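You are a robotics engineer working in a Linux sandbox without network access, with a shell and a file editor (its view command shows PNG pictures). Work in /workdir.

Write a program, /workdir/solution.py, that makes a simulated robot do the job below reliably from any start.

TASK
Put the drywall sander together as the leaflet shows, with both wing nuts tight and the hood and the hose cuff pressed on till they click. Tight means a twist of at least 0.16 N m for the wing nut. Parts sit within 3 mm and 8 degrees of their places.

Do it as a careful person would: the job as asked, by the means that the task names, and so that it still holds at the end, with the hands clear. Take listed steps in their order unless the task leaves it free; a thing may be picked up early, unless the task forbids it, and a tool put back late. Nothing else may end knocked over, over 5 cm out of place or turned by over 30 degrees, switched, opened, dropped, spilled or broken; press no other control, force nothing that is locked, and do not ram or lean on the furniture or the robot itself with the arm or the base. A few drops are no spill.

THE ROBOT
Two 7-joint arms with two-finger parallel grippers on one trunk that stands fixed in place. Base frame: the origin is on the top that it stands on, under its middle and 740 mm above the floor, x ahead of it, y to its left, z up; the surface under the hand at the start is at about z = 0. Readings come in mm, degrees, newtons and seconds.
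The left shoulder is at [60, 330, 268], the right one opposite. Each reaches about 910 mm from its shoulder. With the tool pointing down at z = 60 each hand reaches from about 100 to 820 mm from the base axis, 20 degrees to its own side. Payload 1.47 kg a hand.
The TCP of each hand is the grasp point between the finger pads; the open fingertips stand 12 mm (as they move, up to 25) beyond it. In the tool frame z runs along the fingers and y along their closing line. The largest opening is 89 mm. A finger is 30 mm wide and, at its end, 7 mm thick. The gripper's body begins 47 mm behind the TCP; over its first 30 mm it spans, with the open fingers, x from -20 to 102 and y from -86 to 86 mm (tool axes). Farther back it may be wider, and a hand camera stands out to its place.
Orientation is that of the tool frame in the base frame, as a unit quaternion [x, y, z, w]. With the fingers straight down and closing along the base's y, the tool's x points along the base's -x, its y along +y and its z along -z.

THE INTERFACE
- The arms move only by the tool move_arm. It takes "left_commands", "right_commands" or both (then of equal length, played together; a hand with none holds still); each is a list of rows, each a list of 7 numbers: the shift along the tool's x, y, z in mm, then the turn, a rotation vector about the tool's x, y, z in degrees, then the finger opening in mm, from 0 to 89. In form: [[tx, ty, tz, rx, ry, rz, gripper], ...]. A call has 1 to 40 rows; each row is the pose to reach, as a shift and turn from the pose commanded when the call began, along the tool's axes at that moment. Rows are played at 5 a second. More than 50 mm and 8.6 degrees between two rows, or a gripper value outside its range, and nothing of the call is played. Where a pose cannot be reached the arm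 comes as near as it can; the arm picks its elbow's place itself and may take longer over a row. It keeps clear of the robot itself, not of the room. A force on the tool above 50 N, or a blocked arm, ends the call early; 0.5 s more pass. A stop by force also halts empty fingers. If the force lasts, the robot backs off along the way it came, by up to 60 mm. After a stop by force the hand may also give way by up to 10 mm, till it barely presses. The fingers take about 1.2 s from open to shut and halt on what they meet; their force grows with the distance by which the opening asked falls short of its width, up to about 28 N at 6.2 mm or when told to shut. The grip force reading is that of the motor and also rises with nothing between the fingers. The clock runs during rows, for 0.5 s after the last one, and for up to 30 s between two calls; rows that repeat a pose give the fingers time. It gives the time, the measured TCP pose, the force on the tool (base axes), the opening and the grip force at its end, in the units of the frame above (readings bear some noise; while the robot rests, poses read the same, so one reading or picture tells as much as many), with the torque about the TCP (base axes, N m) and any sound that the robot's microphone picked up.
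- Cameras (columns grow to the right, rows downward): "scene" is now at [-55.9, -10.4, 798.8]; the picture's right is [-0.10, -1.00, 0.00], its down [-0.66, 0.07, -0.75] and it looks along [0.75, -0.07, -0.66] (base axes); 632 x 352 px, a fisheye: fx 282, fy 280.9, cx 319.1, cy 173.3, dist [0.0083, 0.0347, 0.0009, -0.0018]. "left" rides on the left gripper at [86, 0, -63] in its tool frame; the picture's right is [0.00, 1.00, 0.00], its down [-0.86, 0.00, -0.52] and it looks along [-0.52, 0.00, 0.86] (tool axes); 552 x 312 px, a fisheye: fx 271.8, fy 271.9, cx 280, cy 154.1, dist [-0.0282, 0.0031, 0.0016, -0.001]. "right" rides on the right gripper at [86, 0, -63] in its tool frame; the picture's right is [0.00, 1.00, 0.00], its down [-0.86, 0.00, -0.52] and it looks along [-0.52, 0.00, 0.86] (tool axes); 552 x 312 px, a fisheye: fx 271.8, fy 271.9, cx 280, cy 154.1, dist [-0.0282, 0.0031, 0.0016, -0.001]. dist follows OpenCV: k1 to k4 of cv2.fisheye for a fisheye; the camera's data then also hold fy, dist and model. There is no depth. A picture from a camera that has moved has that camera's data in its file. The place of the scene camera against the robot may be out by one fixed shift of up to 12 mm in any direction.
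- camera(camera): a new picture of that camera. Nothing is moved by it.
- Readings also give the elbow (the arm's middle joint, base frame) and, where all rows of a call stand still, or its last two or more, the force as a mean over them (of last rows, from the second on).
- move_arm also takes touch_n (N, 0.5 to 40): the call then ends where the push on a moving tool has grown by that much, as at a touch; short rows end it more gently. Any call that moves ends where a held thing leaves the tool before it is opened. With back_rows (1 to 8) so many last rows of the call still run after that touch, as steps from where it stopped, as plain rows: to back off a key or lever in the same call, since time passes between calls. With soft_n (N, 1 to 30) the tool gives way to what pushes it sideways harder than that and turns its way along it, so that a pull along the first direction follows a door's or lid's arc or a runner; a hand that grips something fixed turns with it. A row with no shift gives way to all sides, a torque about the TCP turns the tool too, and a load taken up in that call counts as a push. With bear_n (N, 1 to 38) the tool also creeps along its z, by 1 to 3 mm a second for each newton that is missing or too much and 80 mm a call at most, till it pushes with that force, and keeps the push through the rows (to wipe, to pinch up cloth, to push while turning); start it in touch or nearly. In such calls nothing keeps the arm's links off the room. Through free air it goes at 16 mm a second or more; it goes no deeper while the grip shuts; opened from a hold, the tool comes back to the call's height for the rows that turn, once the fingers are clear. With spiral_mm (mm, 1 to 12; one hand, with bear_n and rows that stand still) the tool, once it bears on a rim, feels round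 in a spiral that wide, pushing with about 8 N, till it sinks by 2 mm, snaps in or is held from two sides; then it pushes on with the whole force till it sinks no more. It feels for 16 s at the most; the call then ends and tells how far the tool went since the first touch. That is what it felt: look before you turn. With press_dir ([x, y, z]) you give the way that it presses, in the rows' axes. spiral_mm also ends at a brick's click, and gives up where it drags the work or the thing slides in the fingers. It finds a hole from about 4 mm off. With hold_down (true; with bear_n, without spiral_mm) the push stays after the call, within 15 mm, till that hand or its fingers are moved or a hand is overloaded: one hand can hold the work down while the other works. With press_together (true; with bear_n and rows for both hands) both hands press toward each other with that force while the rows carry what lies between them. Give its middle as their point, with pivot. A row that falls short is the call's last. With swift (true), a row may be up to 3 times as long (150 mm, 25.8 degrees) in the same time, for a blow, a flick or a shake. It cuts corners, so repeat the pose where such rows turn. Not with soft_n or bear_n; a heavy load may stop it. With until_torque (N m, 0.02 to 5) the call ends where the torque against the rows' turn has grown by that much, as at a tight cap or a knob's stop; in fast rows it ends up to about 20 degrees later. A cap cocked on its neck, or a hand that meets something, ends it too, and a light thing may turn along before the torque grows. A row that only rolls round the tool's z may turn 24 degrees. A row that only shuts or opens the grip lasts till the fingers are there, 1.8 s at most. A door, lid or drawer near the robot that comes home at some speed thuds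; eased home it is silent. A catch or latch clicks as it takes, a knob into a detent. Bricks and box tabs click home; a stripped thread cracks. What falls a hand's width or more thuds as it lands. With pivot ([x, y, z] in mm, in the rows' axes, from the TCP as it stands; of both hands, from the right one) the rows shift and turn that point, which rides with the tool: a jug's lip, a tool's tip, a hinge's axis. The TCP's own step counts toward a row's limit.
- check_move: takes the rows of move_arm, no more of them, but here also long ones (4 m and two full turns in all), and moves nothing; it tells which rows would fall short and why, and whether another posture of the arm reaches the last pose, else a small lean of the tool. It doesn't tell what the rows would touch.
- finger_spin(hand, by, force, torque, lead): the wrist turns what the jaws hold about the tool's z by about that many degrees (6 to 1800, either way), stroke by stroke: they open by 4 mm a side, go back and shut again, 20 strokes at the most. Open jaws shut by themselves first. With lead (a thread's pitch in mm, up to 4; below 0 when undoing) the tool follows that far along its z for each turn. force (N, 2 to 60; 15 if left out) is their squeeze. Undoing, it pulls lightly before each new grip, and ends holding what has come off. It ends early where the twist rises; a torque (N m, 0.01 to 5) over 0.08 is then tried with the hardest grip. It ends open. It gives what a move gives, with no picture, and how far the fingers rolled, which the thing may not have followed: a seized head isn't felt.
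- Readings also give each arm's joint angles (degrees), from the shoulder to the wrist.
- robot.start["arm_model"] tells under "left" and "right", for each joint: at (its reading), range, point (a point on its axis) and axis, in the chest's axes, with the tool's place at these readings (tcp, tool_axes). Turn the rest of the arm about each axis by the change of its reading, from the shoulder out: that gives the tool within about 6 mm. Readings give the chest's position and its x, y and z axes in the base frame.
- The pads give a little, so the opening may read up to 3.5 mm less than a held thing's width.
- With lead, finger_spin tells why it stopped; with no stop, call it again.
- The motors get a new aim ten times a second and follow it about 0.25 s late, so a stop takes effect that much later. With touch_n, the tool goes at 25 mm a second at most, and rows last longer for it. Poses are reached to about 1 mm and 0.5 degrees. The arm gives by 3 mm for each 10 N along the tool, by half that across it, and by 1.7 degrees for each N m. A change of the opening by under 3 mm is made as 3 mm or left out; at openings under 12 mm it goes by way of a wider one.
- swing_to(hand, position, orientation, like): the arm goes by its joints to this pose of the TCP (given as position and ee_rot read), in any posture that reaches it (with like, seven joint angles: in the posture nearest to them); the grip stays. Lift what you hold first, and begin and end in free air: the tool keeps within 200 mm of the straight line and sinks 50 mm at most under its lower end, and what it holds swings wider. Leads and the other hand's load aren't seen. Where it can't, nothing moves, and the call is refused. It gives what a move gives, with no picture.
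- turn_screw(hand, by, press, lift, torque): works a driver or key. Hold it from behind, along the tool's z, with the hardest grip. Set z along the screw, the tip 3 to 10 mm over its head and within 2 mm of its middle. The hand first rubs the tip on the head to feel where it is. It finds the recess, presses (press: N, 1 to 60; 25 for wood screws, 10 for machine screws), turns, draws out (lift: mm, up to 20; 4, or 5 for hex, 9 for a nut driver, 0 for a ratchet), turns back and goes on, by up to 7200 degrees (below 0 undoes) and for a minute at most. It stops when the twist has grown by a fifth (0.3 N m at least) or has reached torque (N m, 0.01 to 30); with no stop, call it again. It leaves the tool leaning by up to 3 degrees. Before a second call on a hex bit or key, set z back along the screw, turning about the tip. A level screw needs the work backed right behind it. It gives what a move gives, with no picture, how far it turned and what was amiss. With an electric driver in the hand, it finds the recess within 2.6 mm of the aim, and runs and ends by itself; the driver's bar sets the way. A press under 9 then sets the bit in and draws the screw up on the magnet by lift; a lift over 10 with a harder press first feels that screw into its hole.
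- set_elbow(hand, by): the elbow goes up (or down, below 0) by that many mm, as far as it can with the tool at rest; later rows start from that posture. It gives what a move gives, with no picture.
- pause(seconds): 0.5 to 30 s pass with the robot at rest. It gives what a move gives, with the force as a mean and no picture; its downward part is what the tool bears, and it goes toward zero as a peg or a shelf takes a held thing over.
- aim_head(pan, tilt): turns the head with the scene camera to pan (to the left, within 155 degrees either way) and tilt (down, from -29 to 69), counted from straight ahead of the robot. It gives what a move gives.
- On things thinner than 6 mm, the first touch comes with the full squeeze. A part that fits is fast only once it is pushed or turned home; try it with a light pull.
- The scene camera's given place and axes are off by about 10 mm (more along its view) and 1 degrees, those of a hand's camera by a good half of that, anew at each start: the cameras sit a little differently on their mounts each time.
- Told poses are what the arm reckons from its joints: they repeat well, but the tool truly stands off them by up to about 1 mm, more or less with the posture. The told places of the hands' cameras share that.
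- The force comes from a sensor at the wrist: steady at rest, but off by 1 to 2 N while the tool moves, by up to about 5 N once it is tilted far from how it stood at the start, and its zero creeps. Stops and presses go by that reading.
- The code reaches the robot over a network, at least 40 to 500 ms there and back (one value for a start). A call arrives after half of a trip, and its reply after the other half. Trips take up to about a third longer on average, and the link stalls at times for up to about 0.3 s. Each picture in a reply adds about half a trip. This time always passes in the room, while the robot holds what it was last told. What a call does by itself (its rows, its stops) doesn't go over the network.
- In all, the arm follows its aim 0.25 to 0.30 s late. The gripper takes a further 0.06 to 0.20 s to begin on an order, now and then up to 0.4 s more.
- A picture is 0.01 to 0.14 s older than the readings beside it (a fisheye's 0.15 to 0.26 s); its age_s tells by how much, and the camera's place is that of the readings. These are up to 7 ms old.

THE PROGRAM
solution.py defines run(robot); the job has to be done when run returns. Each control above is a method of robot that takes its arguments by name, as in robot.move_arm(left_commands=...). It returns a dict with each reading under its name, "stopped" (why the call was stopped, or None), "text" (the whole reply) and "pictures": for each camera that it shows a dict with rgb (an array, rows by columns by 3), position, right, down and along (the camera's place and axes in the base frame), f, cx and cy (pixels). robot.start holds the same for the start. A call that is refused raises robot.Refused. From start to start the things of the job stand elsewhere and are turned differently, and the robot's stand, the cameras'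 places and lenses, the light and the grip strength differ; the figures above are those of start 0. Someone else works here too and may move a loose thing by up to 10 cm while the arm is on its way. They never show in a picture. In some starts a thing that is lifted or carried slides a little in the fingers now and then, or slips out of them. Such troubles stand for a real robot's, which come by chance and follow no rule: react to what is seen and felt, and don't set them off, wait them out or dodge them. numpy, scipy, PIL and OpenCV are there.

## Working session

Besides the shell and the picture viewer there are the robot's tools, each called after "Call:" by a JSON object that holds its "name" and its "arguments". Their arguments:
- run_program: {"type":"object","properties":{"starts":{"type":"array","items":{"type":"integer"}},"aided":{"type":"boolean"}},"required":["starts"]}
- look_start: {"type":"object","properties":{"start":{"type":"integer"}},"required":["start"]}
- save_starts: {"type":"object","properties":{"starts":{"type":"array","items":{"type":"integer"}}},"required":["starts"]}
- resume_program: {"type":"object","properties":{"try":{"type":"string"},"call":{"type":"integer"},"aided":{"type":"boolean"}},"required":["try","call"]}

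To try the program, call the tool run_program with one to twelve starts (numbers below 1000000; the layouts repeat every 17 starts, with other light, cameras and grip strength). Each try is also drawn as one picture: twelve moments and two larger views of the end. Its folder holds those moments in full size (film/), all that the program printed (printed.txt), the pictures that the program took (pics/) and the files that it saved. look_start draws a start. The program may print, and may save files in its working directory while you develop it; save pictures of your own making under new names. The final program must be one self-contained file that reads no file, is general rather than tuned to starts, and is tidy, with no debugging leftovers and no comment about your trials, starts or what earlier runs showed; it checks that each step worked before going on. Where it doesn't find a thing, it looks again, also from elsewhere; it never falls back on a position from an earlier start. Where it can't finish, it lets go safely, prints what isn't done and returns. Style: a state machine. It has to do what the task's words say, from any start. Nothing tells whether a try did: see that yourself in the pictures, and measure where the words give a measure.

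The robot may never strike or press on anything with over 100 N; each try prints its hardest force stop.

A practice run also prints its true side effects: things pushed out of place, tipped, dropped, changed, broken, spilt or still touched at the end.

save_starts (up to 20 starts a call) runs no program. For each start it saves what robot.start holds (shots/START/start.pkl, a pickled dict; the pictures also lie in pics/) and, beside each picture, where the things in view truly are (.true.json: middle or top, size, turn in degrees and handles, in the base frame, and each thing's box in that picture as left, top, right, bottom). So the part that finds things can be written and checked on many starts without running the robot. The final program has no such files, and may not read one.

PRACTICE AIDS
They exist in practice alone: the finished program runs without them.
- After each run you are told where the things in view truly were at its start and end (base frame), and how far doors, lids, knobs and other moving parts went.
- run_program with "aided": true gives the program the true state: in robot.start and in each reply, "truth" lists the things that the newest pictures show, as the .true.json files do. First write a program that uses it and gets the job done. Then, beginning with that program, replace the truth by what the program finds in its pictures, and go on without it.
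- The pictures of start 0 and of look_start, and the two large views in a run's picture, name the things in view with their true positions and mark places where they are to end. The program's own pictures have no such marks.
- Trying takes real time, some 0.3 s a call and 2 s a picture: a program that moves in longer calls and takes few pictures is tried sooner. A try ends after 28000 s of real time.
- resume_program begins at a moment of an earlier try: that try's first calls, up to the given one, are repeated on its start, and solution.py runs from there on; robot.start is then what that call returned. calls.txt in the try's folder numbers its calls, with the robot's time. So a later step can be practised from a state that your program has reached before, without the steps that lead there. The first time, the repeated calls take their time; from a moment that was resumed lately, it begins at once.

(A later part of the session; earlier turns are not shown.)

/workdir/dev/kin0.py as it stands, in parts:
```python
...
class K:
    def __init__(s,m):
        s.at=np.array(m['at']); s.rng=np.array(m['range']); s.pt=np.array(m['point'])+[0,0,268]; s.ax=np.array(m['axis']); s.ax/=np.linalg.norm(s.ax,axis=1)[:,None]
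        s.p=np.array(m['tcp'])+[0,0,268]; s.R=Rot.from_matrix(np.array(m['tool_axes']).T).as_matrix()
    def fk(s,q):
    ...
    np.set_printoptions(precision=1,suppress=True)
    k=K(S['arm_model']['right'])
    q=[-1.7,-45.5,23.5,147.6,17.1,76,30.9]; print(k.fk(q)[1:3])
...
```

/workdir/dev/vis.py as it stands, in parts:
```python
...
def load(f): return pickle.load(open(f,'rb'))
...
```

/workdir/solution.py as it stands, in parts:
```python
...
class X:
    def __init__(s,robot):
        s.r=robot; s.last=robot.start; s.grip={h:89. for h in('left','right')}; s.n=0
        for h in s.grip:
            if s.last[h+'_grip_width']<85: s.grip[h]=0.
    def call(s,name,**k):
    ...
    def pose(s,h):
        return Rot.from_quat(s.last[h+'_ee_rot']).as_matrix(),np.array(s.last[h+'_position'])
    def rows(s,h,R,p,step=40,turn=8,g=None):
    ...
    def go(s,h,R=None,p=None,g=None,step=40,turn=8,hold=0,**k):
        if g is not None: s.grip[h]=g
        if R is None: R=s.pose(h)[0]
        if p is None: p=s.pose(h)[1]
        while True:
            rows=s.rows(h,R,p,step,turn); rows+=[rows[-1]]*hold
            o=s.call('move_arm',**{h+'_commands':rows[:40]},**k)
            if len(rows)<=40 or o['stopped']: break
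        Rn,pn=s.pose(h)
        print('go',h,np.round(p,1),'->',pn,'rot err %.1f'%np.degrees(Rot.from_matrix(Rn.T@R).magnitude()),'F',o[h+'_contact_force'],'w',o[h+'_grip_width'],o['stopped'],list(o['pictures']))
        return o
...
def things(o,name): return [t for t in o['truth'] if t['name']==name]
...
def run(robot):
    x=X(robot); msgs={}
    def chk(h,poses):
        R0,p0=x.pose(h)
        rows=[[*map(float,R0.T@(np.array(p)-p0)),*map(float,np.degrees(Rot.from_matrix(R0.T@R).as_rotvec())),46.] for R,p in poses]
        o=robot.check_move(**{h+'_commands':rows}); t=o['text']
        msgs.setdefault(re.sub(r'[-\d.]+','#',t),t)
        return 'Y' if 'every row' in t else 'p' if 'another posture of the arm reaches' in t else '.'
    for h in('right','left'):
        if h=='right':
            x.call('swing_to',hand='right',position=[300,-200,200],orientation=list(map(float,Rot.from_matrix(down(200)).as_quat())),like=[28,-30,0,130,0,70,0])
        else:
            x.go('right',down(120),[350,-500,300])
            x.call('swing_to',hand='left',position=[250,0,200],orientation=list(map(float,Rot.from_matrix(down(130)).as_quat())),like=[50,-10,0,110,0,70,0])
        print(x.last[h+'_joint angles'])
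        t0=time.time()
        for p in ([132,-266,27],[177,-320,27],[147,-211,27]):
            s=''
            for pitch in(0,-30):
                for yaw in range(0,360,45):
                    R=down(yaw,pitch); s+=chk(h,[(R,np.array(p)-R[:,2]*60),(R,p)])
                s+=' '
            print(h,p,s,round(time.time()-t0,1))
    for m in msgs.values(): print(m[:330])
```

View /workdir/pics/a.png

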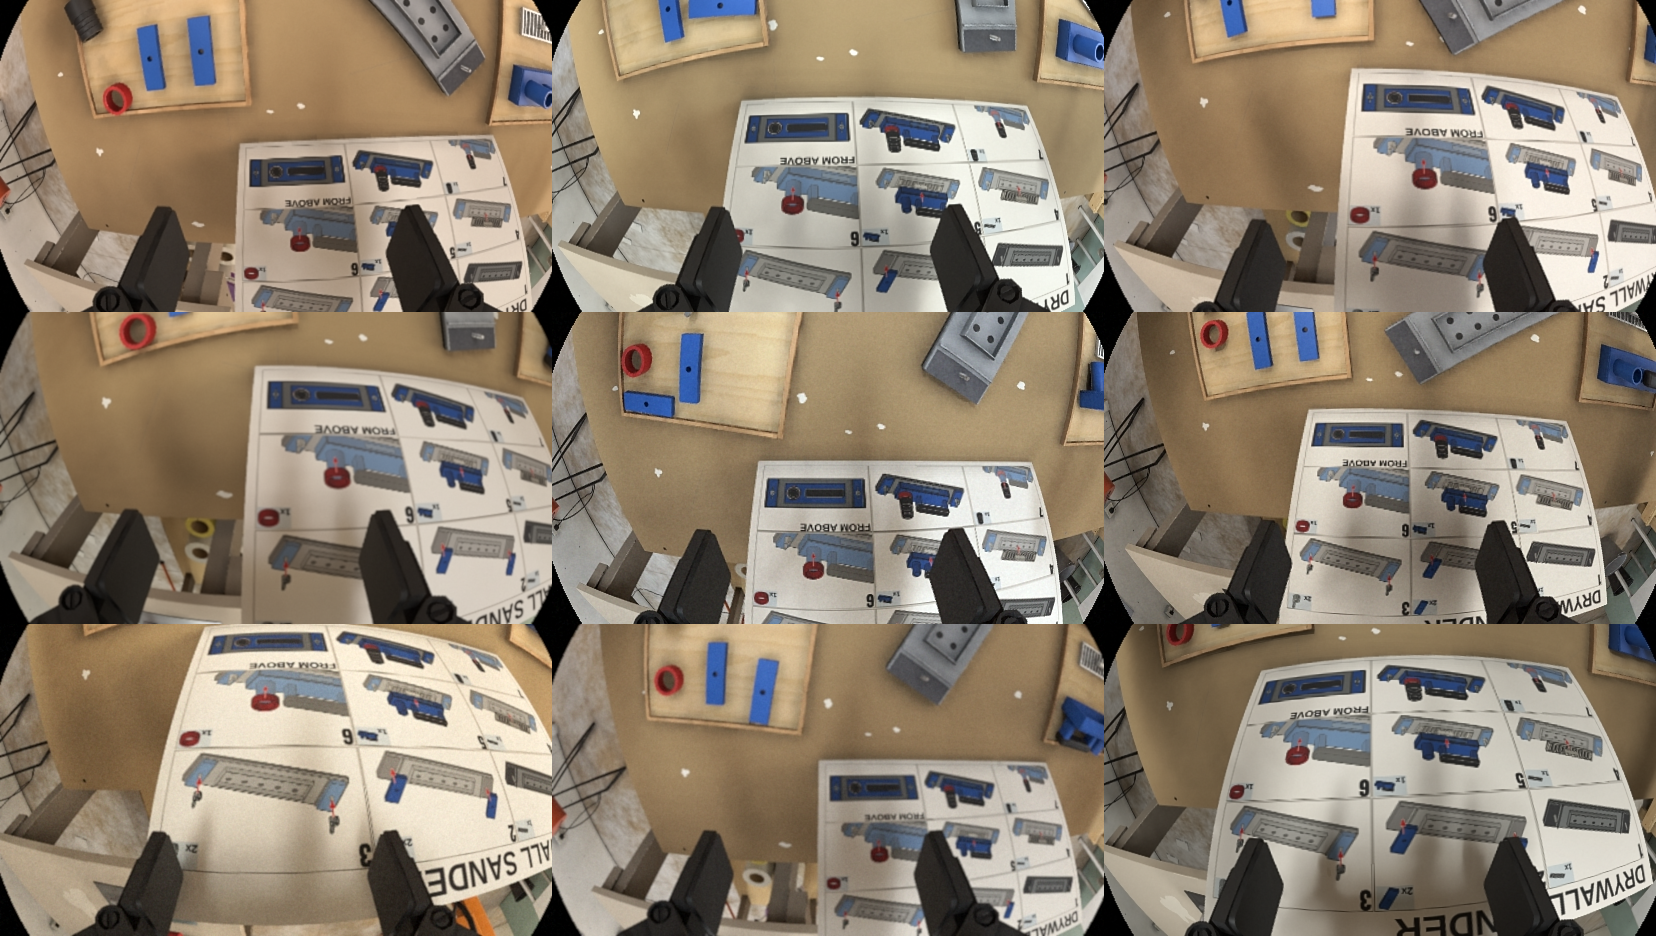

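```bash
mkdir -p /workdir/src; cd /workdir/src; cat > 10_geometry.py <<'E'
"""Assembles the drywall sander as its leaflet shows.

Order of work: clamp bars, wing nuts, dust grid, hood, suction ring, hose cuff.
Parts are found by fitting their outlines to the hand cameras' pictures, stood
upright where they lie on their side, and fitted by feel. Lengths are in mm,
angles in degrees, and a pose is a 4 x 4 matrix in the base frame.
"""
import itertools

import cv2
import numpy as np
from scipy.optimize import least_squares
from scipy.spatial.transform import Rotation

UP = np.array([0.0, 0.0, 1.0])


class Setback(Exception):
    """A step did not work out; the state machine looks again and retries."""


# ---------------------------------------------------------------- geometry

def pose(turn=None, at=(0, 0, 0)):
    out = np.eye(4)
    if turn is not None:
        out[:3, :3] = turn
    out[:3, 3] = at
    return out


def shift(x=0.0, y=0.0, z=0.0):
    return pose(None, (x, y, z))


def spin(x=0.0, y=0.0, z=0.0):
    return pose(Rotation.from_rotvec([x, y, z], degrees=True).as_matrix())


def inverse(T):
    return pose(T[:3, :3].T, -T[:3, :3].T @ T[:3, 3])


def apply(T, points):
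    """Points given in a pose's frame (or in each of many), in the base frame."""
    points = np.asarray(points, float)
    if T.ndim == 2:
        return points @ T[:3, :3].T + T[:3, 3]
    return points @ np.swapaxes(T[..., :3, :3], -1, -2) + T[..., None, :3, 3]


def turn_vector(T):
    return Rotation.from_matrix(T[..., :3, :3]).as_rotvec(degrees=True)


def gap(A, B):
    """Distance and angle between two poses."""
    step = inverse(A) @ B
    return np.linalg.norm(step[:3, 3]), np.linalg.norm(turn_vector(step))


def angle_between(a, b):
    cosine = np.dot(a, b) / np.linalg.norm(a) / np.linalg.norm(b)
    return np.degrees(np.arccos(np.clip(cosine, -1, 1)))


def heading(vector):
    return np.degrees(np.arctan2(vector[1], vector[0]))


def wrap(angle, period=360.0):
    return (angle + period / 2) % period - period / 2


def lean_of(axis):
    """The turn vector that takes the vertical to this axis."""
    across = np.cross(UP, axis)
    size = np.linalg.norm(across)
    return across / size * angle_between(UP, axis) if size > 1e-9 else np.zeros(3)


def about(point, turn):
    return shift(*point) @ turn @ shift(*-np.asarray(point, float))


FINGERS_DOWN = spin(y=180)


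def tool_pose(at, yaw, pitch=0.0):
    """Fingers down, the camera looking towards yaw; a pitch below 0 lifts the camera."""
    return shift(*at) @ spin(z=yaw) @ spin(y=-pitch) @ FINGERS_DOWN


def tool_angles(T):
    """A tool's orientation as its lean off the vertical and the yaw that is left."""
    lean = lean_of(-T[:3, 2])
    return lean, heading(-(spin(*-lean) @ T)[:3, 0])


def tool_line(A, B, extra_yaw=0.0, step=40.0, turn=8.0):
    """Evenly spaced tool poses from A (left out) to B."""
    (lean_a, yaw_a), (lean_b, yaw_b) = tool_angles(A), tool_angles(B)
    yaw = wrap(yaw_b - yaw_a) + extra_yaw
    sweep = np.hypot(yaw, np.linalg.norm(lean_b - lean_a))
    count = int(np.ceil(max(np.linalg.norm(B[:3, 3] - A[:3, 3]) / step, sweep / turn, 1)))
    while True:
        part = np.linspace(0, 1, count + 1)[:, None]
        turns = (Rotation.from_rotvec(lean_a + part * (lean_b - lean_a), degrees=True)
                 * Rotation.from_rotvec((yaw_a + part * yaw) * UP, degrees=True))
        if np.degrees((turns[:-1].inv() * turns[1:]).magnitude().max()) <= turn + 0.01:
            break
        count += 1
    line = np.tile(np.eye(4), (count + 1, 1, 1))
    line[:, :3, :3] = turns.as_matrix() @ FINGERS_DOWN[:3, :3]
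    line[:, :3, 3] = A[:3, 3] + part * (B[:3, 3] - A[:3, 3])
    return list(line[1:])


class Solid:
    """A convex piece: its corners, and the box or cylinder round them."""

    def __init__(self, corners, colour="grey", rounded=False):
        self.corners = np.array(corners, float)
        self.colour = colour
        low, high = self.corners.min(0), self.corners.max(0)
        self.middle, self.half = (low + high) / 2, (high - low) / 2
        self.rounded = rounded

    def distance(self, points):
        offset = np.abs(points - self.middle)
        if self.rounded:
            radial = np.hypot(offset[..., 0], offset[..., 1]) - self.half[0]
            beyond = np.stack([radial, offset[..., 2] - self.half[2]], -1)
        else:
            beyond = offset - self.half
        return np.linalg.norm(np.maximum(beyond, 0), axis=-1) + np.minimum(beyond.max(-1), 0)


def box(x, y, z, colour="grey"):
    return Solid(list(itertools.product(x, y, z)), colour)


def drum(profile, colour="grey", x=0.0, y=0.0):
    """A round piece from (height, radius) pairs."""
    angles = np.linspace(0, 2 * np.pi, 24, endpoint=False)
    corners = [(x + r * np.cos(a), y + r * np.sin(a), z) for z, r in profile for a in angles]
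    return Solid(corners, colour, rounded=True)


def both(size):
    return (-size, size)


E
cat > 30_arms.py <<'E'
# ---------------------------------------------------------------- the arms

PAD_HALF_WIDTH = 15.0
WIDE_OPEN = 89.0
CAMERA_ON_TOOL = pose(np.array([[0, 1, 0], [-0.857, 0, -0.515], [-0.515, 0, 0.857]]).T, (86, 0, -63))


def tip_length(opening):
    """How far the fingertips stand beyond the TCP; their links swing on an arc."""
    return np.sqrt(55.0 ** 2 - (35.5 - (WIDE_OPEN - opening) / 2) ** 2) - 30.0


def finger_solids(opening):
    tip, inner = tip_length(opening), opening / 2
    solids = []
    for side in (-1, 1):
        solids.append(box(both(PAD_HALF_WIDTH), side * np.array([inner, inner + 7]), (tip - 38, tip)))
        solids.append(box(both(10), side * np.array([inner + 7, inner + 14]), (tip - 55, tip - 11)))
        solids.append(box(both(13), side * np.array([inner + 2, inner + 24]), (tip - 70, tip - 38)))
    return solids


def finger_balls(opening):
    """The fingers as balls (x, y, z, radius) in the tool frame."""
    tip, inner = tip_length(opening), opening / 2
    balls = []
    for side in (-1, 1):
        pad = itertools.product(np.linspace(-14, 14, 8), (1, 6), (1, 5, 10, 18, 27, 36))
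        balls += [(x, side * (inner + y), tip - z, 1) for x, y, z in pad]
        back = itertools.product((-6, 0, 6), (15, 24, 33, 42))
        balls += [(x, side * (inner + 10), tip - z, 4.5) for x, z in back]
        balls += [(0, side * (inner + y), tip - z, 14) for y, z in ((10, 48), (22, 58))]
        balls += [(0, side * (56 + inner / 3), -z, 14) for z in (48, 66)]
    return np.array(balls, float)


HAND_BALLS = np.array(
    [(0, y, -z, r) for y in (-32, 0, 32) for z, r in ((68, 24), (92, 28))]
    + [(0, y, -z, 35) for y in both(15) for z in (115, 140)]
    + [(0, 0, -z, 41) for z in (170, 200, 230, 255)]
    + [(86, y, -z, 19) for y in both(8) for z in (66, 80)]
    + [(62, 0, -92, 12), (42, 0, -104, 12)], float)


class Chain:
    """Kinematics of one arm, for many postures at once."""

    def __init__(self, model, chest):
        self.rest = np.array(model["at"], float)
        self.low, self.high = np.array(model["range"], float).T
        self.points = apply(chest, model["point"])
        axes = np.array(model["axis"]) @ chest[:3, :3].T
        self.axes = axes / np.linalg.norm(axes, axis=1, keepdims=True)
        self.cross = np.array([np.cross(np.eye(3), axis) for axis in self.axes])
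        turn = Rotation.from_matrix(np.array(model["tool_axes"]).T).as_matrix()
        self.tool = chest @ pose(turn, model["tcp"])
        self.shoulder = self.points[0]

    def forward(self, joints):
        """Tool poses, and a point on each joint's axis with its direction."""
        angles = np.radians(joints - self.rest)[..., None, None]
        turns = np.eye(3) + np.sin(angles) * self.cross + (1 - np.cos(angles)) * (self.cross @ self.cross)
        steps = np.tile(np.eye(4), (len(joints), 7, 1, 1))
        steps[..., :3, :3] = turns
        steps[..., :3, 3] = self.points - (turns @ self.points[..., None])[..., 0]
        for i in range(1, 7):
            steps[:, i] = steps[:, i - 1] @ steps[:, i]
        points = (steps[..., :3, :3] @ self.points[..., None])[..., 0] + steps[..., :3, 3]
        axes = (steps[..., :3, :3] @ self.axes[..., None])[..., 0]
        return steps[:, 6] @ self.tool, points, axes

    def jacobian(self, tool, points, axes):
        lever = (tool[:, None, :3, 3] - points) / 1000
        return np.concatenate([np.cross(axes, lever), axes], -1).transpose(0, 2, 1)

    def step(self, joints, goals, damping=1e-6):
        """The least change of the joints towards the goals, as the arm itself makes it."""
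        tool, points, axes = self.forward(joints)
        turn = Rotation.from_matrix(goals[..., :3, :3] @ tool[:, :3, :3].transpose(0, 2, 1))
        error = np.hstack([(goals[..., :3, 3] - tool[:, :3, 3]) / 1000, turn.as_rotvec()])
        J = self.jacobian(tool, points, axes)
        weights = np.linalg.solve(J @ J.transpose(0, 2, 1) + damping * np.eye(6), error[..., None])
        change = np.degrees(J.transpose(0, 2, 1) @ weights)[..., 0]
        change *= 25 / np.maximum(np.abs(change).max(1, keepdims=True), 25)
        return joints + change, np.linalg.norm(error, axis=1)

    def follow(self, joints, path):
        """Postures along a tool path (steps x starts x 7), NaN from where it is lost."""
        postures, lost = [], np.zeros(len(joints), bool)
        for goal in path:
            before = joints
            for _ in range(4):
                joints, error = self.step(joints, goal)
            lost |= (error > 1e-3) | (np.abs(joints - before).max(1) > 24)
            postures.append(np.where(lost[:, None], np.nan, joints))
        return np.array(postures)

    def solve(self, goals):
        """Several postures for each tool pose (goals x tries x 7), NaN where none was found."""
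        signs = np.sign(self.forward(np.array([[0, 0, 0, 180.0, 0, 0, 0]]))[2][0, :, 2])
        seeds = []
        for goal in goals:
            bearing = heading(goal[:3, 3] - 240 * goal[:3, 2] - self.shoulder)
            for swivel, twist in ((0, 0), (50, 0), (-50, 0), (0, 80), (0, -80), (100, 0), (-100, 0)):
                seeds.append([signs[0] * (bearing - swivel), -10, signs[2] * swivel, 125, twist, 60, 0])
        joints = np.array(seeds, float)
        goals = np.repeat(goals, len(joints) // len(goals), 0)
        left = self.forward(joints)[0][:, :3, :3].transpose(0, 2, 1) @ goals[:, :3, :3]
        roll = np.arctan2(left[:, 1, 0] - left[:, 0, 1], left[:, 0, 0] + left[:, 1, 1])
        joints[:, 6] = np.degrees(roll) * np.sign(self.axes[6] @ self.tool[:3, 2])
        for damping in np.geomspace(1e-2, 1e-5, 24):
            joints, error = self.step(joints, goals, damping)
            joints[:, 6] = wrap(joints[:, 6])
            joints[:, :6] = np.clip(joints[:, :6], self.low[:6] + 9, self.high[:6] - 9)
        joints[error > 1e-3] = np.nan
        return joints.reshape(-1, 7, 7)

    def balls(self, points, axes):
        """Upper arm and forearm as balls (postures x balls x 4)."""
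        shoulder, top, elbow, wrist = points[:, 1], points[:, 2], points[:, 3], points[:, 4]
        bend = wrist + axes[:, 4] * np.sum((elbow - wrist) * axes[:, 4], -1, keepdims=True)
        balls = [(shoulder + t * (top - shoulder), r) for t, r in ((0, 80), (0.3, 68), (0.6, 55), (0.85, 55))]
        balls += [(elbow, 72)]
        balls += [(bend + t * (wrist - bend), r)
                  for t, r in ((0.15, 62), (0.35, 50), (0.55, 48), (0.78, 58), (1, 58))]
        return np.stack([np.c_[centre, np.full(len(centre), r)] for centre, r in balls], 1)


def ball_gap(a, b):
    """Least distance between two sets of balls, for each posture."""
    apart = np.linalg.norm(a[:, :, None, :3] - b[:, None, :, :3], axis=-1)
    return (apart - a[:, :, None, 3] - b[:, None, :, 3]).min((1, 2))


def placed_balls(poses, balls):
    centres = apply(np.asarray(poses), balls[:, :3])
    return np.concatenate([centres, np.broadcast_to(balls[:, 3:], centres.shape[:-1] + (1,))], -1)


class Arm:
    """One arm: its readings, its moves, and the planning of its ways."""

    def __init__(self, cell, name):
        self.cell, self.name = cell, name
        start = cell.reading
        chest = pose(np.array(start["chest axes"]).T, start["chest position"])
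        self.chain = Chain(start["arm_model"][name], chest)
        self.commanded = self.tool
        self.opening = WIDE_OPEN if self.width > WIDE_OPEN - 2 else self.width
        self.mount = np.eye(4)
        self.calibrated = False
        self.load = None
        self.side = np.sign(self.chain.shoulder[1])

    def read(self, key):
        return np.array(self.cell.reading[f"{self.name}_{key}"], float)

    @property
    def tool(self):
        return pose(Rotation.from_quat(self.read("ee_rot")).as_matrix(), self.read("position"))

    @property
    def width(self):
        return float(self.read("grip_width"))

    @property
    def joints(self):
        return self.read("joint angles")

    @property
    def other(self):
        return next(arm for arm in self.cell.arms if arm is not self)

    def play(self, path, **options):
        """Plays tool poses as rows, in as few calls as will do; tells why it stopped, if it did."""
        path = list(path)
        while path:
            back, rows = inverse(self.commanded), []
            for goal in path[:40]:
                turn = turn_vector(back @ goal)
                if rows and np.linalg.norm(turn) > 170:
                    break
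                rows.append([*map(float, (back @ goal)[:3, 3]), *map(float, turn), float(self.opening)])
            reply = self.cell.call("move_arm", **{f"{self.name}_commands": rows}, **options)
            goal, path = path[len(rows) - 1], path[len(rows):]
            distance, angle = gap(goal, self.tool)
            if reply["stopped"] or distance > 2.5 or angle > 1.5 or "bear_n" in options:
                self.commanded = self.tool
            else:
                drift = inverse(goal) @ self.tool
                self.commanded = goal @ shift(*0.3 * drift[:3, 3]) @ spin(*0.3 * turn_vector(drift))
            if reply["stopped"]:
                return reply["stopped"]
        return None

    def move(self, goal, step=40.0, rest=0, **options):
        return self.play(tool_line(self.commanded, goal, step=step) + [goal] * rest, **options)

    def grip(self, opening):
        self.opening = float(np.clip(opening, 0, WIDE_OPEN))
        self.play([self.commanded])
        return self.width

    def body(self):
        """The whole arm as it stands, as balls."""
        tool, points, axes = self.chain.forward(self.joints[None])
        fingers = np.array([(0, y, -10, 36) for y in both(28)], float)
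        hand = placed_balls(tool, np.vstack([HAND_BALLS, fingers]))
        return np.concatenate([self.chain.balls(points, axes), hand], 1)

    def ease(self, postures, shared=True):
        """How much room each posture has, to limits, to the robot and to the room; above 0 will do."""
        shape = postures.shape[:-1]
        postures = postures.reshape(-1, 7)
        ease = np.full(len(postures), -1e3)
        found = ~np.isnan(postures[:, 0])
        if found.any():
            joints = postures[found]
            tool, points, axes = self.chain.forward(joints)
            links, hand = self.chain.balls(points, axes), placed_balls(tool, HAND_BALLS)
            outer = np.concatenate([links[:, -2:], hand], 1)
            agility = np.linalg.svd(self.chain.jacobian(tool, points, axes), compute_uv=False)[:, -1]
            margins = [np.minimum(joints - self.chain.low, self.chain.high - joints).min(1) - 4,
                       (agility - 0.035) * 500,
                       ball_gap(outer, links[:, :4]) - 5,
                       self.cell.room.clearance(links[:, 2:]) - 12]
            if shared:
                margins.append(ball_gap(np.concatenate([links, hand], 1), self.other.body()) - 15)
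            ease[found] = np.min(margins, 0)
        return ease.reshape(shape)

    def postures(self, goals, shared=True):
        """The best posture for each tool pose, and its ease."""
        postures = self.chain.solve(np.array(goals))
        ease = self.ease(postures, shared)
        merit = np.minimum(ease, 25) - 0.05 * np.nan_to_num(np.abs(postures[..., [2, 4]]).sum(-1))
        best = (np.arange(len(goals)), np.where(ease > 0, merit + 100, ease).argmax(1))
        return postures[best], ease[best]

    def room_for_hand(self, tools, opening=None):
        """Clearance of the hand and what it holds at each of these poses."""
        balls = [HAND_BALLS, finger_balls(self.opening if opening is None else opening)[::3]]
        if self.load:
            balls.append(placed_balls(self.load.in_hand, self.load.part.shape.balls))
        return self.cell.room.clearance(placed_balls(tools, np.vstack(balls)))

    def routes(self, goal):
        """Tool paths to the goal, the shorter ones first."""
        start = self.commanded
        middle = (start[:3, 3] + goal[:3, 3]) / 2
        for height, detour in ((0, None), (150, None), (230, None), (230, 300), (340, None), (340, 300)):
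            rise, fall = (shift(z=max(height - T[2, 3], 0)) @ T for T in (start, goal))
            for extra in (0, -360, 360):
                across = tool_line(rise, fall, extra)
                if len(across) > 48:
                    continue
                if detour:
                    bulge = np.sin(np.linspace(0, np.pi, len(across) + 1)[1:]) * (detour - middle[0])
                    if np.abs(np.diff(bulge, prepend=0)).max() > 25:
                        continue
                    across = [shift(x=x) @ T for x, T in zip(bulge, across)]
                yield tool_line(start, rise)[:-1] + [rise] * (rise[2, 3] > start[2, 3]) + across \
                    + tool_line(fall, goal) * int(fall[2, 3] > goal[2, 3])

    def travel(self, goal, then=(), rest=0):
        """Goes to a pose in free air, in a posture from which the poses `then` can follow."""
        onward = [T for A, B in zip([goal, *then], then) for T in tool_line(A, B)]
        needed = min(15.0, self.room_for_hand([self.commanded, goal]).min() - 2)
        for path in self.routes(goal):
            if self.room_for_hand(path).min() < needed:
                continue
            ease = self.ease(self.chain.follow(self.joints[None], path + onward))[:, 0]
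            slack = min(0.0, self.ease(self.joints[None])[0] - 2)
            if ease.min() > slack and ease[len(path) - 1:].min() > 0:
                self.finish(path, rest)
                if self.allows(onward):
                    return
                break
        self.swing(goal, onward, needed, rest)
        if not self.allows(onward):
            raise Setback(f"the {self.name} arm cannot go on from there")

    def finish(self, path, rest):
        stopped = self.play(path + path[-1:] * rest)
        if stopped or gap(self.tool, path[-1])[0] > 6:
            raise Setback(f"the {self.name} arm did not arrive: {stopped or 'it fell short'}")

    def allows(self, path):
        """Asks the robot whether the arm can follow this path from where it stands."""
        if not path:
            return True
        back = inverse(self.commanded)
        picks = np.unique(np.linspace(0, len(path) - 1, 12).round().astype(int))
        steps = [back @ path[i] for i in picks]
        rows = [[*map(float, T[:3, 3]), *map(float, turn_vector(T)), float(self.opening)] for T in steps]
        reply = self.cell.robot.check_move(**{f"{self.name}_commands": rows})
        return "fall short" not in reply["text"]

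    def swing(self, goal, onward, needed, rest):
        """Changes the arm's posture high above the table, and comes down to the goal."""
        for height, inward in ((250, 0), (330, 0), (330, 0.5), (330, 1)):
            def aloft(T):
                home = np.array([300, self.chain.shoulder[1] * 0.3]) - T[:2, 3]
                return shift(*inward * home, max(height - T[2, 3], 0)) @ T

            def column(T):
                return shift(z=max(min(height, 200) - T[2, 3], 0)) @ T

            start = self.commanded
            rise = tool_line(start, column(start)) + tool_line(column(start), aloft(start))
            fall = tool_line(aloft(goal), column(goal)) + tool_line(column(goal), goal)
            top = self.chain.follow(self.joints[None], rise)
            if self.ease(top).min() < -15 or self.room_for_hand(rise + fall).min() < needed:
                continue
            ends = self.chain.solve(goal[None])[0]
            ends = ends[self.ease(ends) > 0]
            if not len(ends):
                break
            tops = self.chain.follow(ends, fall[-2::-1] + [aloft(goal)])
            ease = self.ease(tops).min(0)
            if onward:
                ease = np.minimum(ease, self.ease(self.chain.follow(ends, onward)).min(0))
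            merit = np.minimum(ease, 25) - 0.05 * np.abs(ends[:, [2, 4]]).sum(1)
            for i in np.argsort(-merit):
                if ease[i] <= 0:
                    continue
                between = np.linspace(top[-1, 0], tops[-1, i], 30)
                tools, points, axes = self.chain.forward(between)
                if min(self.room_for_hand(tools).min(),
                       self.cell.room.clearance(self.chain.balls(points, axes)[:, 2:]).min()) < 30:
                    continue
                self.finish(rise, 0)
                self.swing_to(aloft(goal), tops[-1, i])
                self.finish(fall, rest)
                return
        raise Setback(f"no clear way for the {self.name} arm")

    def swing_to(self, goal, joints):
        try:
            reply = self.cell.call(
                "swing_to", hand=self.name, position=goal[:3, 3].tolist(), like=joints.tolist(),
                orientation=Rotation.from_matrix(goal[:3, :3]).as_quat().tolist())
        except self.cell.robot.Refused as refusal:
            raise Setback(f"the {self.name} arm cannot swing there: {refusal}") from refusal
        self.commanded = self.tool
        if reply["stopped"]:
            raise Setback(f"the {self.name} arm was stopped: {reply['stopped']}")

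    def travel_to_any(self, goals, rest=0):
        """Goes to the first of these poses that can be reached, and returns it."""
        goals = [T for T, room in zip(goals, self.room_for_hand(goals)) if room > 12]
        tries = 0
        for goal, ease in zip(goals, self.postures(goals)[1] if goals else ()):
            if ease > 0 and tries < 4:
                try:
                    self.travel(goal, rest=rest)
                    return goal
                except Setback as setback:
                    if self.load and not self.load.held():
                        raise
                    self.cell.note(setback)
                    tries += 1
        raise Setback(f"the {self.name} arm reaches none of the poses asked")

    def park(self):
        """Turns the arm away to its own side."""
        at = self.chain.shoulder * [1, 1, 0] + [270, self.side * 370, 320]
        if np.linalg.norm(self.tool[:3, 3] - at) > 10:
            now = tool_angles(self.commanded)[1]
            yaws = sorted(range(0, 360, 30), key=lambda yaw: abs(wrap(yaw - now)))
            self.travel_to_any([tool_pose(at, yaw) for yaw in yaws if abs(wrap(yaw - self.side * 54)) > 40])


E
cat > 20_parts.py <<'E'
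# ---------------------------------------------------------------- the parts

PLATE_TOP = 14.0
STUD_X, STUD_TOP = 120.0, 34.0
PLATE_HOLES = np.array([(x, y, PLATE_TOP) for x in range(-60, 61, 30) for y in both(12)], float)
BOARD_HALF, BOARD_FLOOR, BOARD_RIM = (125.0, 120.0), 6.0, 12.0


class Shape:
    """A rigid thing as convex solids; upright, its origin lies in the middle of its foot."""

    def __init__(self, name, solids):
        self.name, self.solids = name, solids
        self.corners = np.vstack([solid.corners for solid in solids])
        self.middle = (self.corners.min(0) + self.corners.max(0)) / 2
        self.radius = np.linalg.norm(self.corners - self.middle, axis=1).max()
        spread = [solid.middle + solid.half * np.array(cell) * (0.7 if solid.rounded else 1, ) 
                  for solid in solids for cell in itertools.product((-1, 0, 1), repeat=3)]
        self.balls = np.c_[np.array(spread), np.ones(len(spread))]

    def distance(self, points):
        return np.min([solid.distance(points) for solid in self.solids], 0)


def wing(side):
    outline = ((6, 2.5), (16.5, 8.5), (19, 16), (17, 21), (11.5, 21), (6, 12))
    return Solid([(x, side * y, z) for x in both(1.5) for y, z in outline])


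PLATE = Shape("plate", [box(both(140), both(45), (0, PLATE_TOP)),
                        box(both(82), both(28), (PLATE_TOP, 22))]
              + [drum(((PLATE_TOP, 3), (STUD_TOP, 3)), x=x) for x in both(STUD_X)])
BAR = Shape("clamp bar", [box(both(13), both(43), (0, 10), "blue")])
NUT = Shape("wing nut", [drum(((0, 7.5), (12, 7))), wing(1), wing(-1)])
GRID = Shape("dust grid", [box(both(77), both(23), (0, 6)), box(both(24), both(3.5), (6, 21))])
HOOD = Shape("hood", [box(both(85), both(31), (0, 26), "blue"),
                      drum(((26, 16), (72, 16)), "blue", x=60),
                      box((-78, -62), both(9), (26, 60), "blue"),
                      box((8, 24), both(9), (26, 60), "blue"),
                      box((-80, 28), both(14), (60, 80), "black")])
RING = Shape("suction ring", [drum(((0, 21.5), (18, 21.5)), "red")])
CUFF = Shape("hose cuff", [drum(((0, 20), (26, 20)), "black"), drum(((26, 17.5), (60, 17.5)), "black")])
BOARD = Shape("board", [box(both(BOARD_HALF[0]), both(BOARD_HALF[1]), (0, BOARD_FLOOR))]
              + [box(s * (BOARD_HALF[0] - np.array([0, 5])), both(BOARD_HALF[1]), (0, BOARD_RIM)) for s in both(1)]
              + [box(both(BOARD_HALF[0]), s * (BOARD_HALF[1] - np.array([0, 5])), (0, BOARD_RIM)) for s in both(1)])
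LEAFLET_LEAN = 27.0
LEAFLET = Shape("leaflet", [box((0, 140), both(212), (-70, 300))])
ARM_BASE = Shape("arm base", [drum(((0, 64), (14, 64))), drum(((0, 48), (200, 48)))])
COLUMN = Shape("column", [drum(((0, 60), (150, 60))), drum(((150, 45), (900, 45)), x=-15)])


class Thing:
    def __init__(self, shape, place):
        self.shape, self.place = shape, place

    @property
    def middle(self):
        return apply(self.place, self.shape.middle)


class Room:
    """What stands on the table, for keeping clear of it."""

    def __init__(self, shoulders):
        self.things = [Thing(COLUMN, shift())] + [Thing(ARM_BASE, shift(*at[:2])) for at in shoulders]

    def all(self, shape):
        return [thing for thing in self.things if thing.shape is shape]

    def clearance(self, balls, without=(), table=True):
        """Least distance of each set of balls (sets x balls x 4) from the table and the things."""
        centres, radii = balls[..., :3], balls[..., 3]
        least = (centres[..., 2] - radii).min(-1) if table else np.full(len(balls), 1e3)
        for thing in self.things:
            if thing.place is None or thing in without:
                continue
            near = np.linalg.norm(centres - thing.middle, axis=-1) - radii < thing.shape.radius + 40
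            if near.any():
                distance = np.full(radii.shape, 40.0)
                distance[near] = thing.shape.distance(apply(inverse(thing.place), centres[near])) - radii[near]
                least = np.minimum(least, distance.min(-1))
        return least


E
cat > ../dev/collect.py <<'E'
import pickle,time
class Cell:
    def __init__(s,robot):
        s.robot=robot; s.reading=robot.start; s.arms=[Arm(s,'left'),Arm(s,'right')]; s.room=Room([a.chain.shoulder for a in s.arms]); s.n={}
    def call(s,name,**k):
        s.n[name]=s.n.get(name,0)+1
        s.reading=getattr(s.robot,name)(**k); return s.reading
    def note(s,t): print('note',t)
NAMES={'sander plate':PLATE,'clamp bar':BAR,'wing nut':NUT,'dust grid':GRID,'sander hood':HOOD,'suction ring':RING,'hose cuff':CUFF,'sander hood board':BOARD,'sander parts board':BOARD}
def view(at,yaw,el,d):
    T=tool_pose((0,0,0),yaw,59-el); C=T@CAMERA_ON_TOOL
    return shift(*(np.array(at)-C[:3,2]*d-C[:3,3]))@T
def run(robot):
    c=Cell(robot); L,R=c.arms; pics=[]; truth={}
    def learn(o):
        for t in o['truth']:
            key=(t['name'],tuple(t.get('centre',())))
            if key in truth: continue
            truth[key]=t
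            if t['name'] in NAMES:
                s=NAMES[t['name']]; c.room.things.append(Thing(s,shift(*t['centre'])@spin(z=t['yaw'])@shift(*-s.middle)))
            if t['name']=='sander leaflet': c.room.things.append(Thing(LEAFLET,shift(*t['centre'][:2])@spin(z=t['yaw']+90)@shift(-96)@spin(y=27)))
    learn(robot.start)
    def shot(a,tag,goals):
        try: a.travel_to_any(goals,rest=1)
        except Setback as e: print(tag,e); return
        o=robot.camera(camera=a.name); learn(o)
        pics.append(dict(o['pictures'][a.name],tool=a.tool,tag=tag,arm=a.name,width=a.width,joints=a.joints))
    def near(a,yaws):
        now=tool_angles(a.commanded)[1]; return sorted(yaws,key=lambda y:abs(wrap(y-now)))
    t0=time.time()
    L.park()
    for a in (R,L):
        for y in (40,250,480):
            shot(a,'survey',[view((x,a.side*y,0),yaw,90,400) for x in (280,) for yaw in (0,15,-15,30,-30,180)])
        P=c.room.all(PLATE)[0]; b=heading(P.middle-a.chain.shoulder)
        for dy,el,d in ((60,80,230),(130,60,170),(230,70,200),(300,55,170)):
            shot(a,'plate',[view(P.middle,b+dy+e,el,d+k) for k in (0,50) for e in (0,15,-15,30,-30)])
        for th in list(c.room.things):
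            if th.shape in ((BAR,NUT,RING,CUFF) if a is R else (GRID,HOOD)):
                d=230 if th.shape is HOOD else 170
                shot(a,th.shape.name,[view(th.middle,yaw,el,d+k) for k in (0,60,120) for el in (80,65,50) for yaw in near(a,range(0,360,30))])
                y0=tool_angles(a.commanded)[1]
                shot(a,th.shape.name,[view(th.middle,y0+dy,el,d+k) for k in (0,60,120) for el in (55,70) for dy in (60,-60,90,-90,30,-30,0)])
        a.park()
    pickle.dump(dict(pics=pics,truth=list(truth.values()),start={k:v for k,v in robot.start.items() if k!='pictures'}),open('data.pkl','wb'))
    print(c.n,len(pics),round(time.time()-t0))
E
cd ..; cat src/10* src/20* src/30* dev/collect.py > solution.py; python3 -c "import solution"
```

```text
(no output)
```

Call:
{"name": "run_program", "arguments": {"starts": [16], "aided": true}}

```text
start 16: the program crashed; ended at 0 s after 0 calls; force stops 0; side effects: none; picture: runs/007_start16/film.png
truly, at the start (base frame, mm): sander plate middle [221.0, 121.0, 17.0], turned 68.0 degrees; clamp bar middle [300.0, -120.0, 11.0], turned -88.0 degrees; dust grid middle [208.0, 438.0, 17.0], turned -85.0 degrees; clamp bar middle [302.0, -190.0, 11.0], turned -88.0 degrees; suction ring middle [335.0, -261.0, 15.0], turned 129.0 degrees; wing nut middle [132.0, -266.0, 9.0], turned 131.0 degrees; sander hood middle [312.0, 447.0, 46.0], turned -85.0 degrees; wing nut middle [158.0, -143.0, 13.0], turned 6.0 degrees; hose cuff middle [210.0, -268.0, 36.0], turned -88.0 degrees; sander leaflet middle [505.0, 78.0, 133.0], turned -87.0 degrees; sander hood board middle [267.0, 443.0, 6.0], turned -85.0 degrees; sander parts board middle [257.0, -191.0, 6.0], turned -88.0 degrees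; finishing trowel middle [770.0, -250.0, 174.0], turned -90.0 degrees
truly, at the end (base frame, mm): sander plate middle [221.0, 121.0, 17.0], turned 68.0 degrees; clamp bar middle [300.0, -120.0, 11.0], turned -88.0 degrees; dust grid middle [208.0, 438.0, 17.0], turned -85.0 degrees; clamp bar middle [302.0, -190.0, 11.0], turned -88.0 degrees; suction ring middle [335.0, -261.0, 15.0], turned 129.0 degrees; wing nut middle [132.0, -266.0, 9.0], turned 131.0 degrees; sander hood middle [312.0, 447.0, 46.0], turned -85.0 degrees; wing nut middle [158.0, -143.0, 13.0], turned 6.0 degrees; hose cuff middle [210.0, -268.0, 36.0], turned -88.0 degrees; sander leaflet middle [505.0, 78.0, 133.0], turned -87.0 degrees; sander hood board middle [267.0, 443.0, 6.0], turned -85.0 degrees; sander parts board middle [257.0, -191.0, 6.0], turned -88.0 degrees; finishing trowel middle [770.0, -250.0, 174.0], turned -90.0 degrees
Traceback (most recent call last):
  File "solution.py", line 642, in run
    L.park()
    ~~~~~~^^
  File "solution.py", line 608, in park
    self.travel_to_any([tool_pose(at, yaw) for yaw in yaws if abs(wrap(yaw - self.side * 54)) > 40])
    ~~~~~~~~~~~~~~~~~~^^^^^^^^^^^^^^^^^^^^^^^^^^^^^^^^^^^^^^^^^^^^^^^^^^^^^^^^^^^^^^^^^^^^^^^^^^^^^^
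  File "solution.py", line 593, in travel_to_any
    self.travel(goal, rest=rest)
    ~~~~~~~~~~~^^^^^^^^^^^^^^^^^
  File "solution.py", line 506, in travel
    for path in self.routes(goal):
                ~~~~~~~~~~~^^^^^^
  File "solution.py", line 499, in routes
    yield tool_line(start, rise)[:-1] + [rise] * (rise[2, 3] > start[2, 3]) + across \
                                        ~~~~~~~^~~~~~~~~~~~~~~~~~~~~~~~~~~~
TypeError: can't multiply sequence by non-int of type 'numpy.bool'
```

```bash
cd /workdir; python3 - <<'E'
s=open('src/30_arms.py').read()
s=s.replace('''                yield tool_line(start, rise)[:-1] + [rise] * (rise[2, 3] > start[2, 3]) + across \\
                    + tool_line(fall, goal) * int(fall[2, 3] > goal[2, 3])
''','''                yield ((tool_line(start, rise) if height > start[2, 3] else []) + across
                       + (tool_line(fall, goal) if height > goal[2, 3] else []))
''')
open('src/30_arms.py','w').write(s)
E
cat > dev/mock.py <<'E'
import pickle,json,numpy as np,sys,copy
from scipy.spatial.transform import Rotation
def truth(i):
    out={}
    for c in('scene','left','right'):
        for t in json.load(open(f'/workdir/shots/{i}/pics/000_{c}.true.json'))['things']:
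            if 'yaw' in t: out[(t['name'],tuple(t['centre']))]=t
    return list(out.values())
class Mock:
    class Refused(Exception): pass
    def __init__(s,S,i):
        s.S=S; s.start=pickle.load(open(f'/workdir/shots/{i}/start.pkl','rb')); s.start['truth']=truth(i); s.r=dict(s.start); s.rows=0
        s.ch={h:S.Chain(s.start['arm_model'][h],S.shift(0,0,268)) for h in('left','right')}
        for h in s.ch: s.set(h,np.array(s.start[h+'_joint angles']))
    def set(s,h,q):
        T=s.ch[h].forward(q[None])[0][0]; s.r=dict(s.r,stopped=None)
        s.r[h+'_joint angles']=list(q); s.r[h+'_position']=list(T[:3,3]); s.r[h+'_ee_rot']=list(Rotation.from_matrix(T[:3,:3]).as_quat())
    def move_arm(s,**k):
        S=s.S
        for h in s.ch:
            rows=k.get(h+'_commands')
            if rows:
                assert len(rows)<=40
                q=np.array(s.r[h+'_joint angles']); T=s.ch[h].forward(q[None])[0][0]
                path=[T@S.shift(*r[:3])@S.spin(*r[3:6]) for r in rows]
                for A,B in zip([T]+path,path):
                    d,a=S.gap(A,B); assert d<=50 and a<=24,(d,a)
                Q=s.ch[h].follow(q[None],path); s.rows+=len(rows)+3
                assert not np.isnan(Q).any()
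                s.set(h,Q[-1,0]); s.r[h+'_grip_width']=rows[-1][6]
        return s.r
    def swing_to(s,hand,position,orientation,like): s.set(hand,np.array(like)); return s.r
    def check_move(s,**k): return {'text':'every row is in reach'}
    def camera(s,camera): return dict(s.r,pictures={camera:{}})
if __name__=='__main__':
    sys.path.insert(0,'/workdir'); import solution as S,os
    os.chdir('/tmp')
    for i in map(int,sys.argv[1:]):
        m=Mock(S,i); print('==',i); S.run(m); print(m.rows/5,'s')
E
cat src/10* src/20* src/30* dev/collect.py > solution.py; export OMP_NUM_THREADS=1; python3 dev/mock.py 16 0 6 3 2>&1 | tail -50
```

```text
== 16
{'move_arm': 43, 'swing_to': 2} 30 3
122.8 s
== 0
{'move_arm': 43} 30 2
134.0 s
== 6
{'move_arm': 47} 30 3
148.6 s
== 3
{'move_arm': 44, 'swing_to': 1} 30 4
139.8 s
```

Call:
{"name": "run_program", "arguments": {"starts": [16,0], "aided": true}}

```text
start 16: the program ran to its end; ended at 163 s after 78 calls; force stops 0; side effects: none; picture: runs/008_start16/film.png
truly, at the start (base frame, mm): sander plate middle [221.0, 121.0, 17.0], turned 68.0 degrees; clamp bar middle [300.0, -120.0, 11.0], turned -88.0 degrees; dust grid middle [208.0, 438.0, 17.0], turned -85.0 degrees; clamp bar middle [302.0, -190.0, 11.0], turned -88.0 degrees; suction ring middle [335.0, -261.0, 15.0], turned 129.0 degrees; wing nut middle [132.0, -266.0, 9.0], turned 131.0 degrees; sander hood middle [312.0, 447.0, 46.0], turned -85.0 degrees; wing nut middle [158.0, -143.0, 13.0], turned 6.0 degrees; hose cuff middle [210.0, -268.0, 36.0], turned -88.0 degrees; sander leaflet middle [505.0, 78.0, 133.0], turned -87.0 degrees; sander hood board middle [267.0, 443.0, 6.0], turned -85.0 degrees; sander parts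 board middle [257.0, -191.0, 6.0], turned -88.0 degrees; finishing trowel middle [770.0, -250.0, 174.0], turned -90.0 degrees
truly, at the end (base frame, mm): sander plate middle [221.0, 121.0, 17.0], turned 68.0 degrees; clamp bar middle [300.0, -120.0, 11.0], turned -88.0 degrees; dust grid middle [208.0, 438.0, 17.0], turned -85.0 degrees; clamp bar middle [302.0, -190.0, 11.0], turned -88.0 degrees; suction ring middle [335.0, -261.0, 15.0], turned 129.0 degrees; wing nut middle [132.0, -266.0, 9.0], turned 131.0 degrees; sander hood middle [312.0, 447.0, 46.0], turned -85.0 degrees; wing nut middle [158.0, -143.0, 13.0], turned 6.0 degrees; hose cuff middle [210.0, -268.0, 36.0], turned -88.0 degrees; orange crew t-shirt middle [92.0, 843.0, 44.0], its own corners (two of the hem, then the upper outer ends) [[-2.0, 835.0, 3.0], [103.0, 862.0, 2.0], [12.0, 714.0, 12.0], [23.0, 902.0, 1.0]], the middle of its top edge [202.0, 811.0, 4.0], 12% lying open; sander hood board middle [267.0, 443.0, 6.0], turned -85.0 degrees
note the right arm did not arrive: it fell short
{'move_arm': 46, 'swing_to': 2} 30 266

start 0: the program ran to its end; ended at 147 s after 73 calls; force stops 0; side effects: none; picture: runs/008_start0/film.png
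truly, at the start (base frame, mm): sander plate middle [397.0, 150.0, 17.0], turned -70.0 degrees; clamp bar middle [405.0, -115.0, 11.0], turned -90.0 degrees; dust grid middle [301.0, 474.0, 17.0], turned -92.0 degrees; clamp bar middle [414.0, -167.0, 11.0], turned 72.0 degrees; suction ring middle [424.0, -230.0, 15.0], turned 178.0 degrees; wing nut middle [214.0, -248.0, 8.0], turned 53.0 degrees; sander hood middle [406.0, 471.0, 46.0], turned -92.0 degrees; wing nut middle [269.0, -168.0, 13.0], turned 95.0 degrees; hose cuff middle [281.0, -261.0, 26.0], turned 77.0 degrees; sander hood board middle [361.0, 472.0, 6.0], turned -92.0 degrees; sander parts board middle [360.0, -185.0, 6.0], turned -90.0 degrees; sander leaflet middle [608.0, 202.0, 133.0], turned -88.0 degrees
truly, at the end (base frame, mm): sander plate middle [397.0, 150.0, 17.0], turned -70.0 degrees; clamp bar middle [405.0, -115.0, 11.0], turned -90.0 degrees; dust grid middle [301.0, 474.0, 17.0], turned -92.0 degrees; clamp bar middle [414.0, -167.0, 11.0], turned 72.0 degrees; suction ring middle [374.0, -208.0, 15.0], turned -178.0 degrees; wing nut middle [214.0, -248.0, 8.0], turned 53.0 degrees; sander hood middle [406.0, 471.0, 46.0], turned -92.0 degrees; wing nut middle [269.0, -168.0, 13.0], turned 95.0 degrees; hose cuff middle [281.0, -261.0, 26.0], turned 77.0 degrees; orange crew t-shirt middle [192.0, 843.0, 44.0], its own corners (two of the hem, then the upper outer ends) [[98.0, 835.0, 3.0], [202.0, 862.0, 2.0], [111.0, 714.0, 12.0], [123.0, 902.0, 1.0]], the middle of its top edge [302.0, 811.0, 4.0], 12% lying open; sander hood board middle [361.0, 472.0, 6.0], turned -92.0 degrees
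{'move_arm': 43} 30 234
```

```bash
ls /workdir/runs
```

```text
002_start3
003_start0
004_start0
005_start0
006_start16
007_start16
008_start0
008_start16
```

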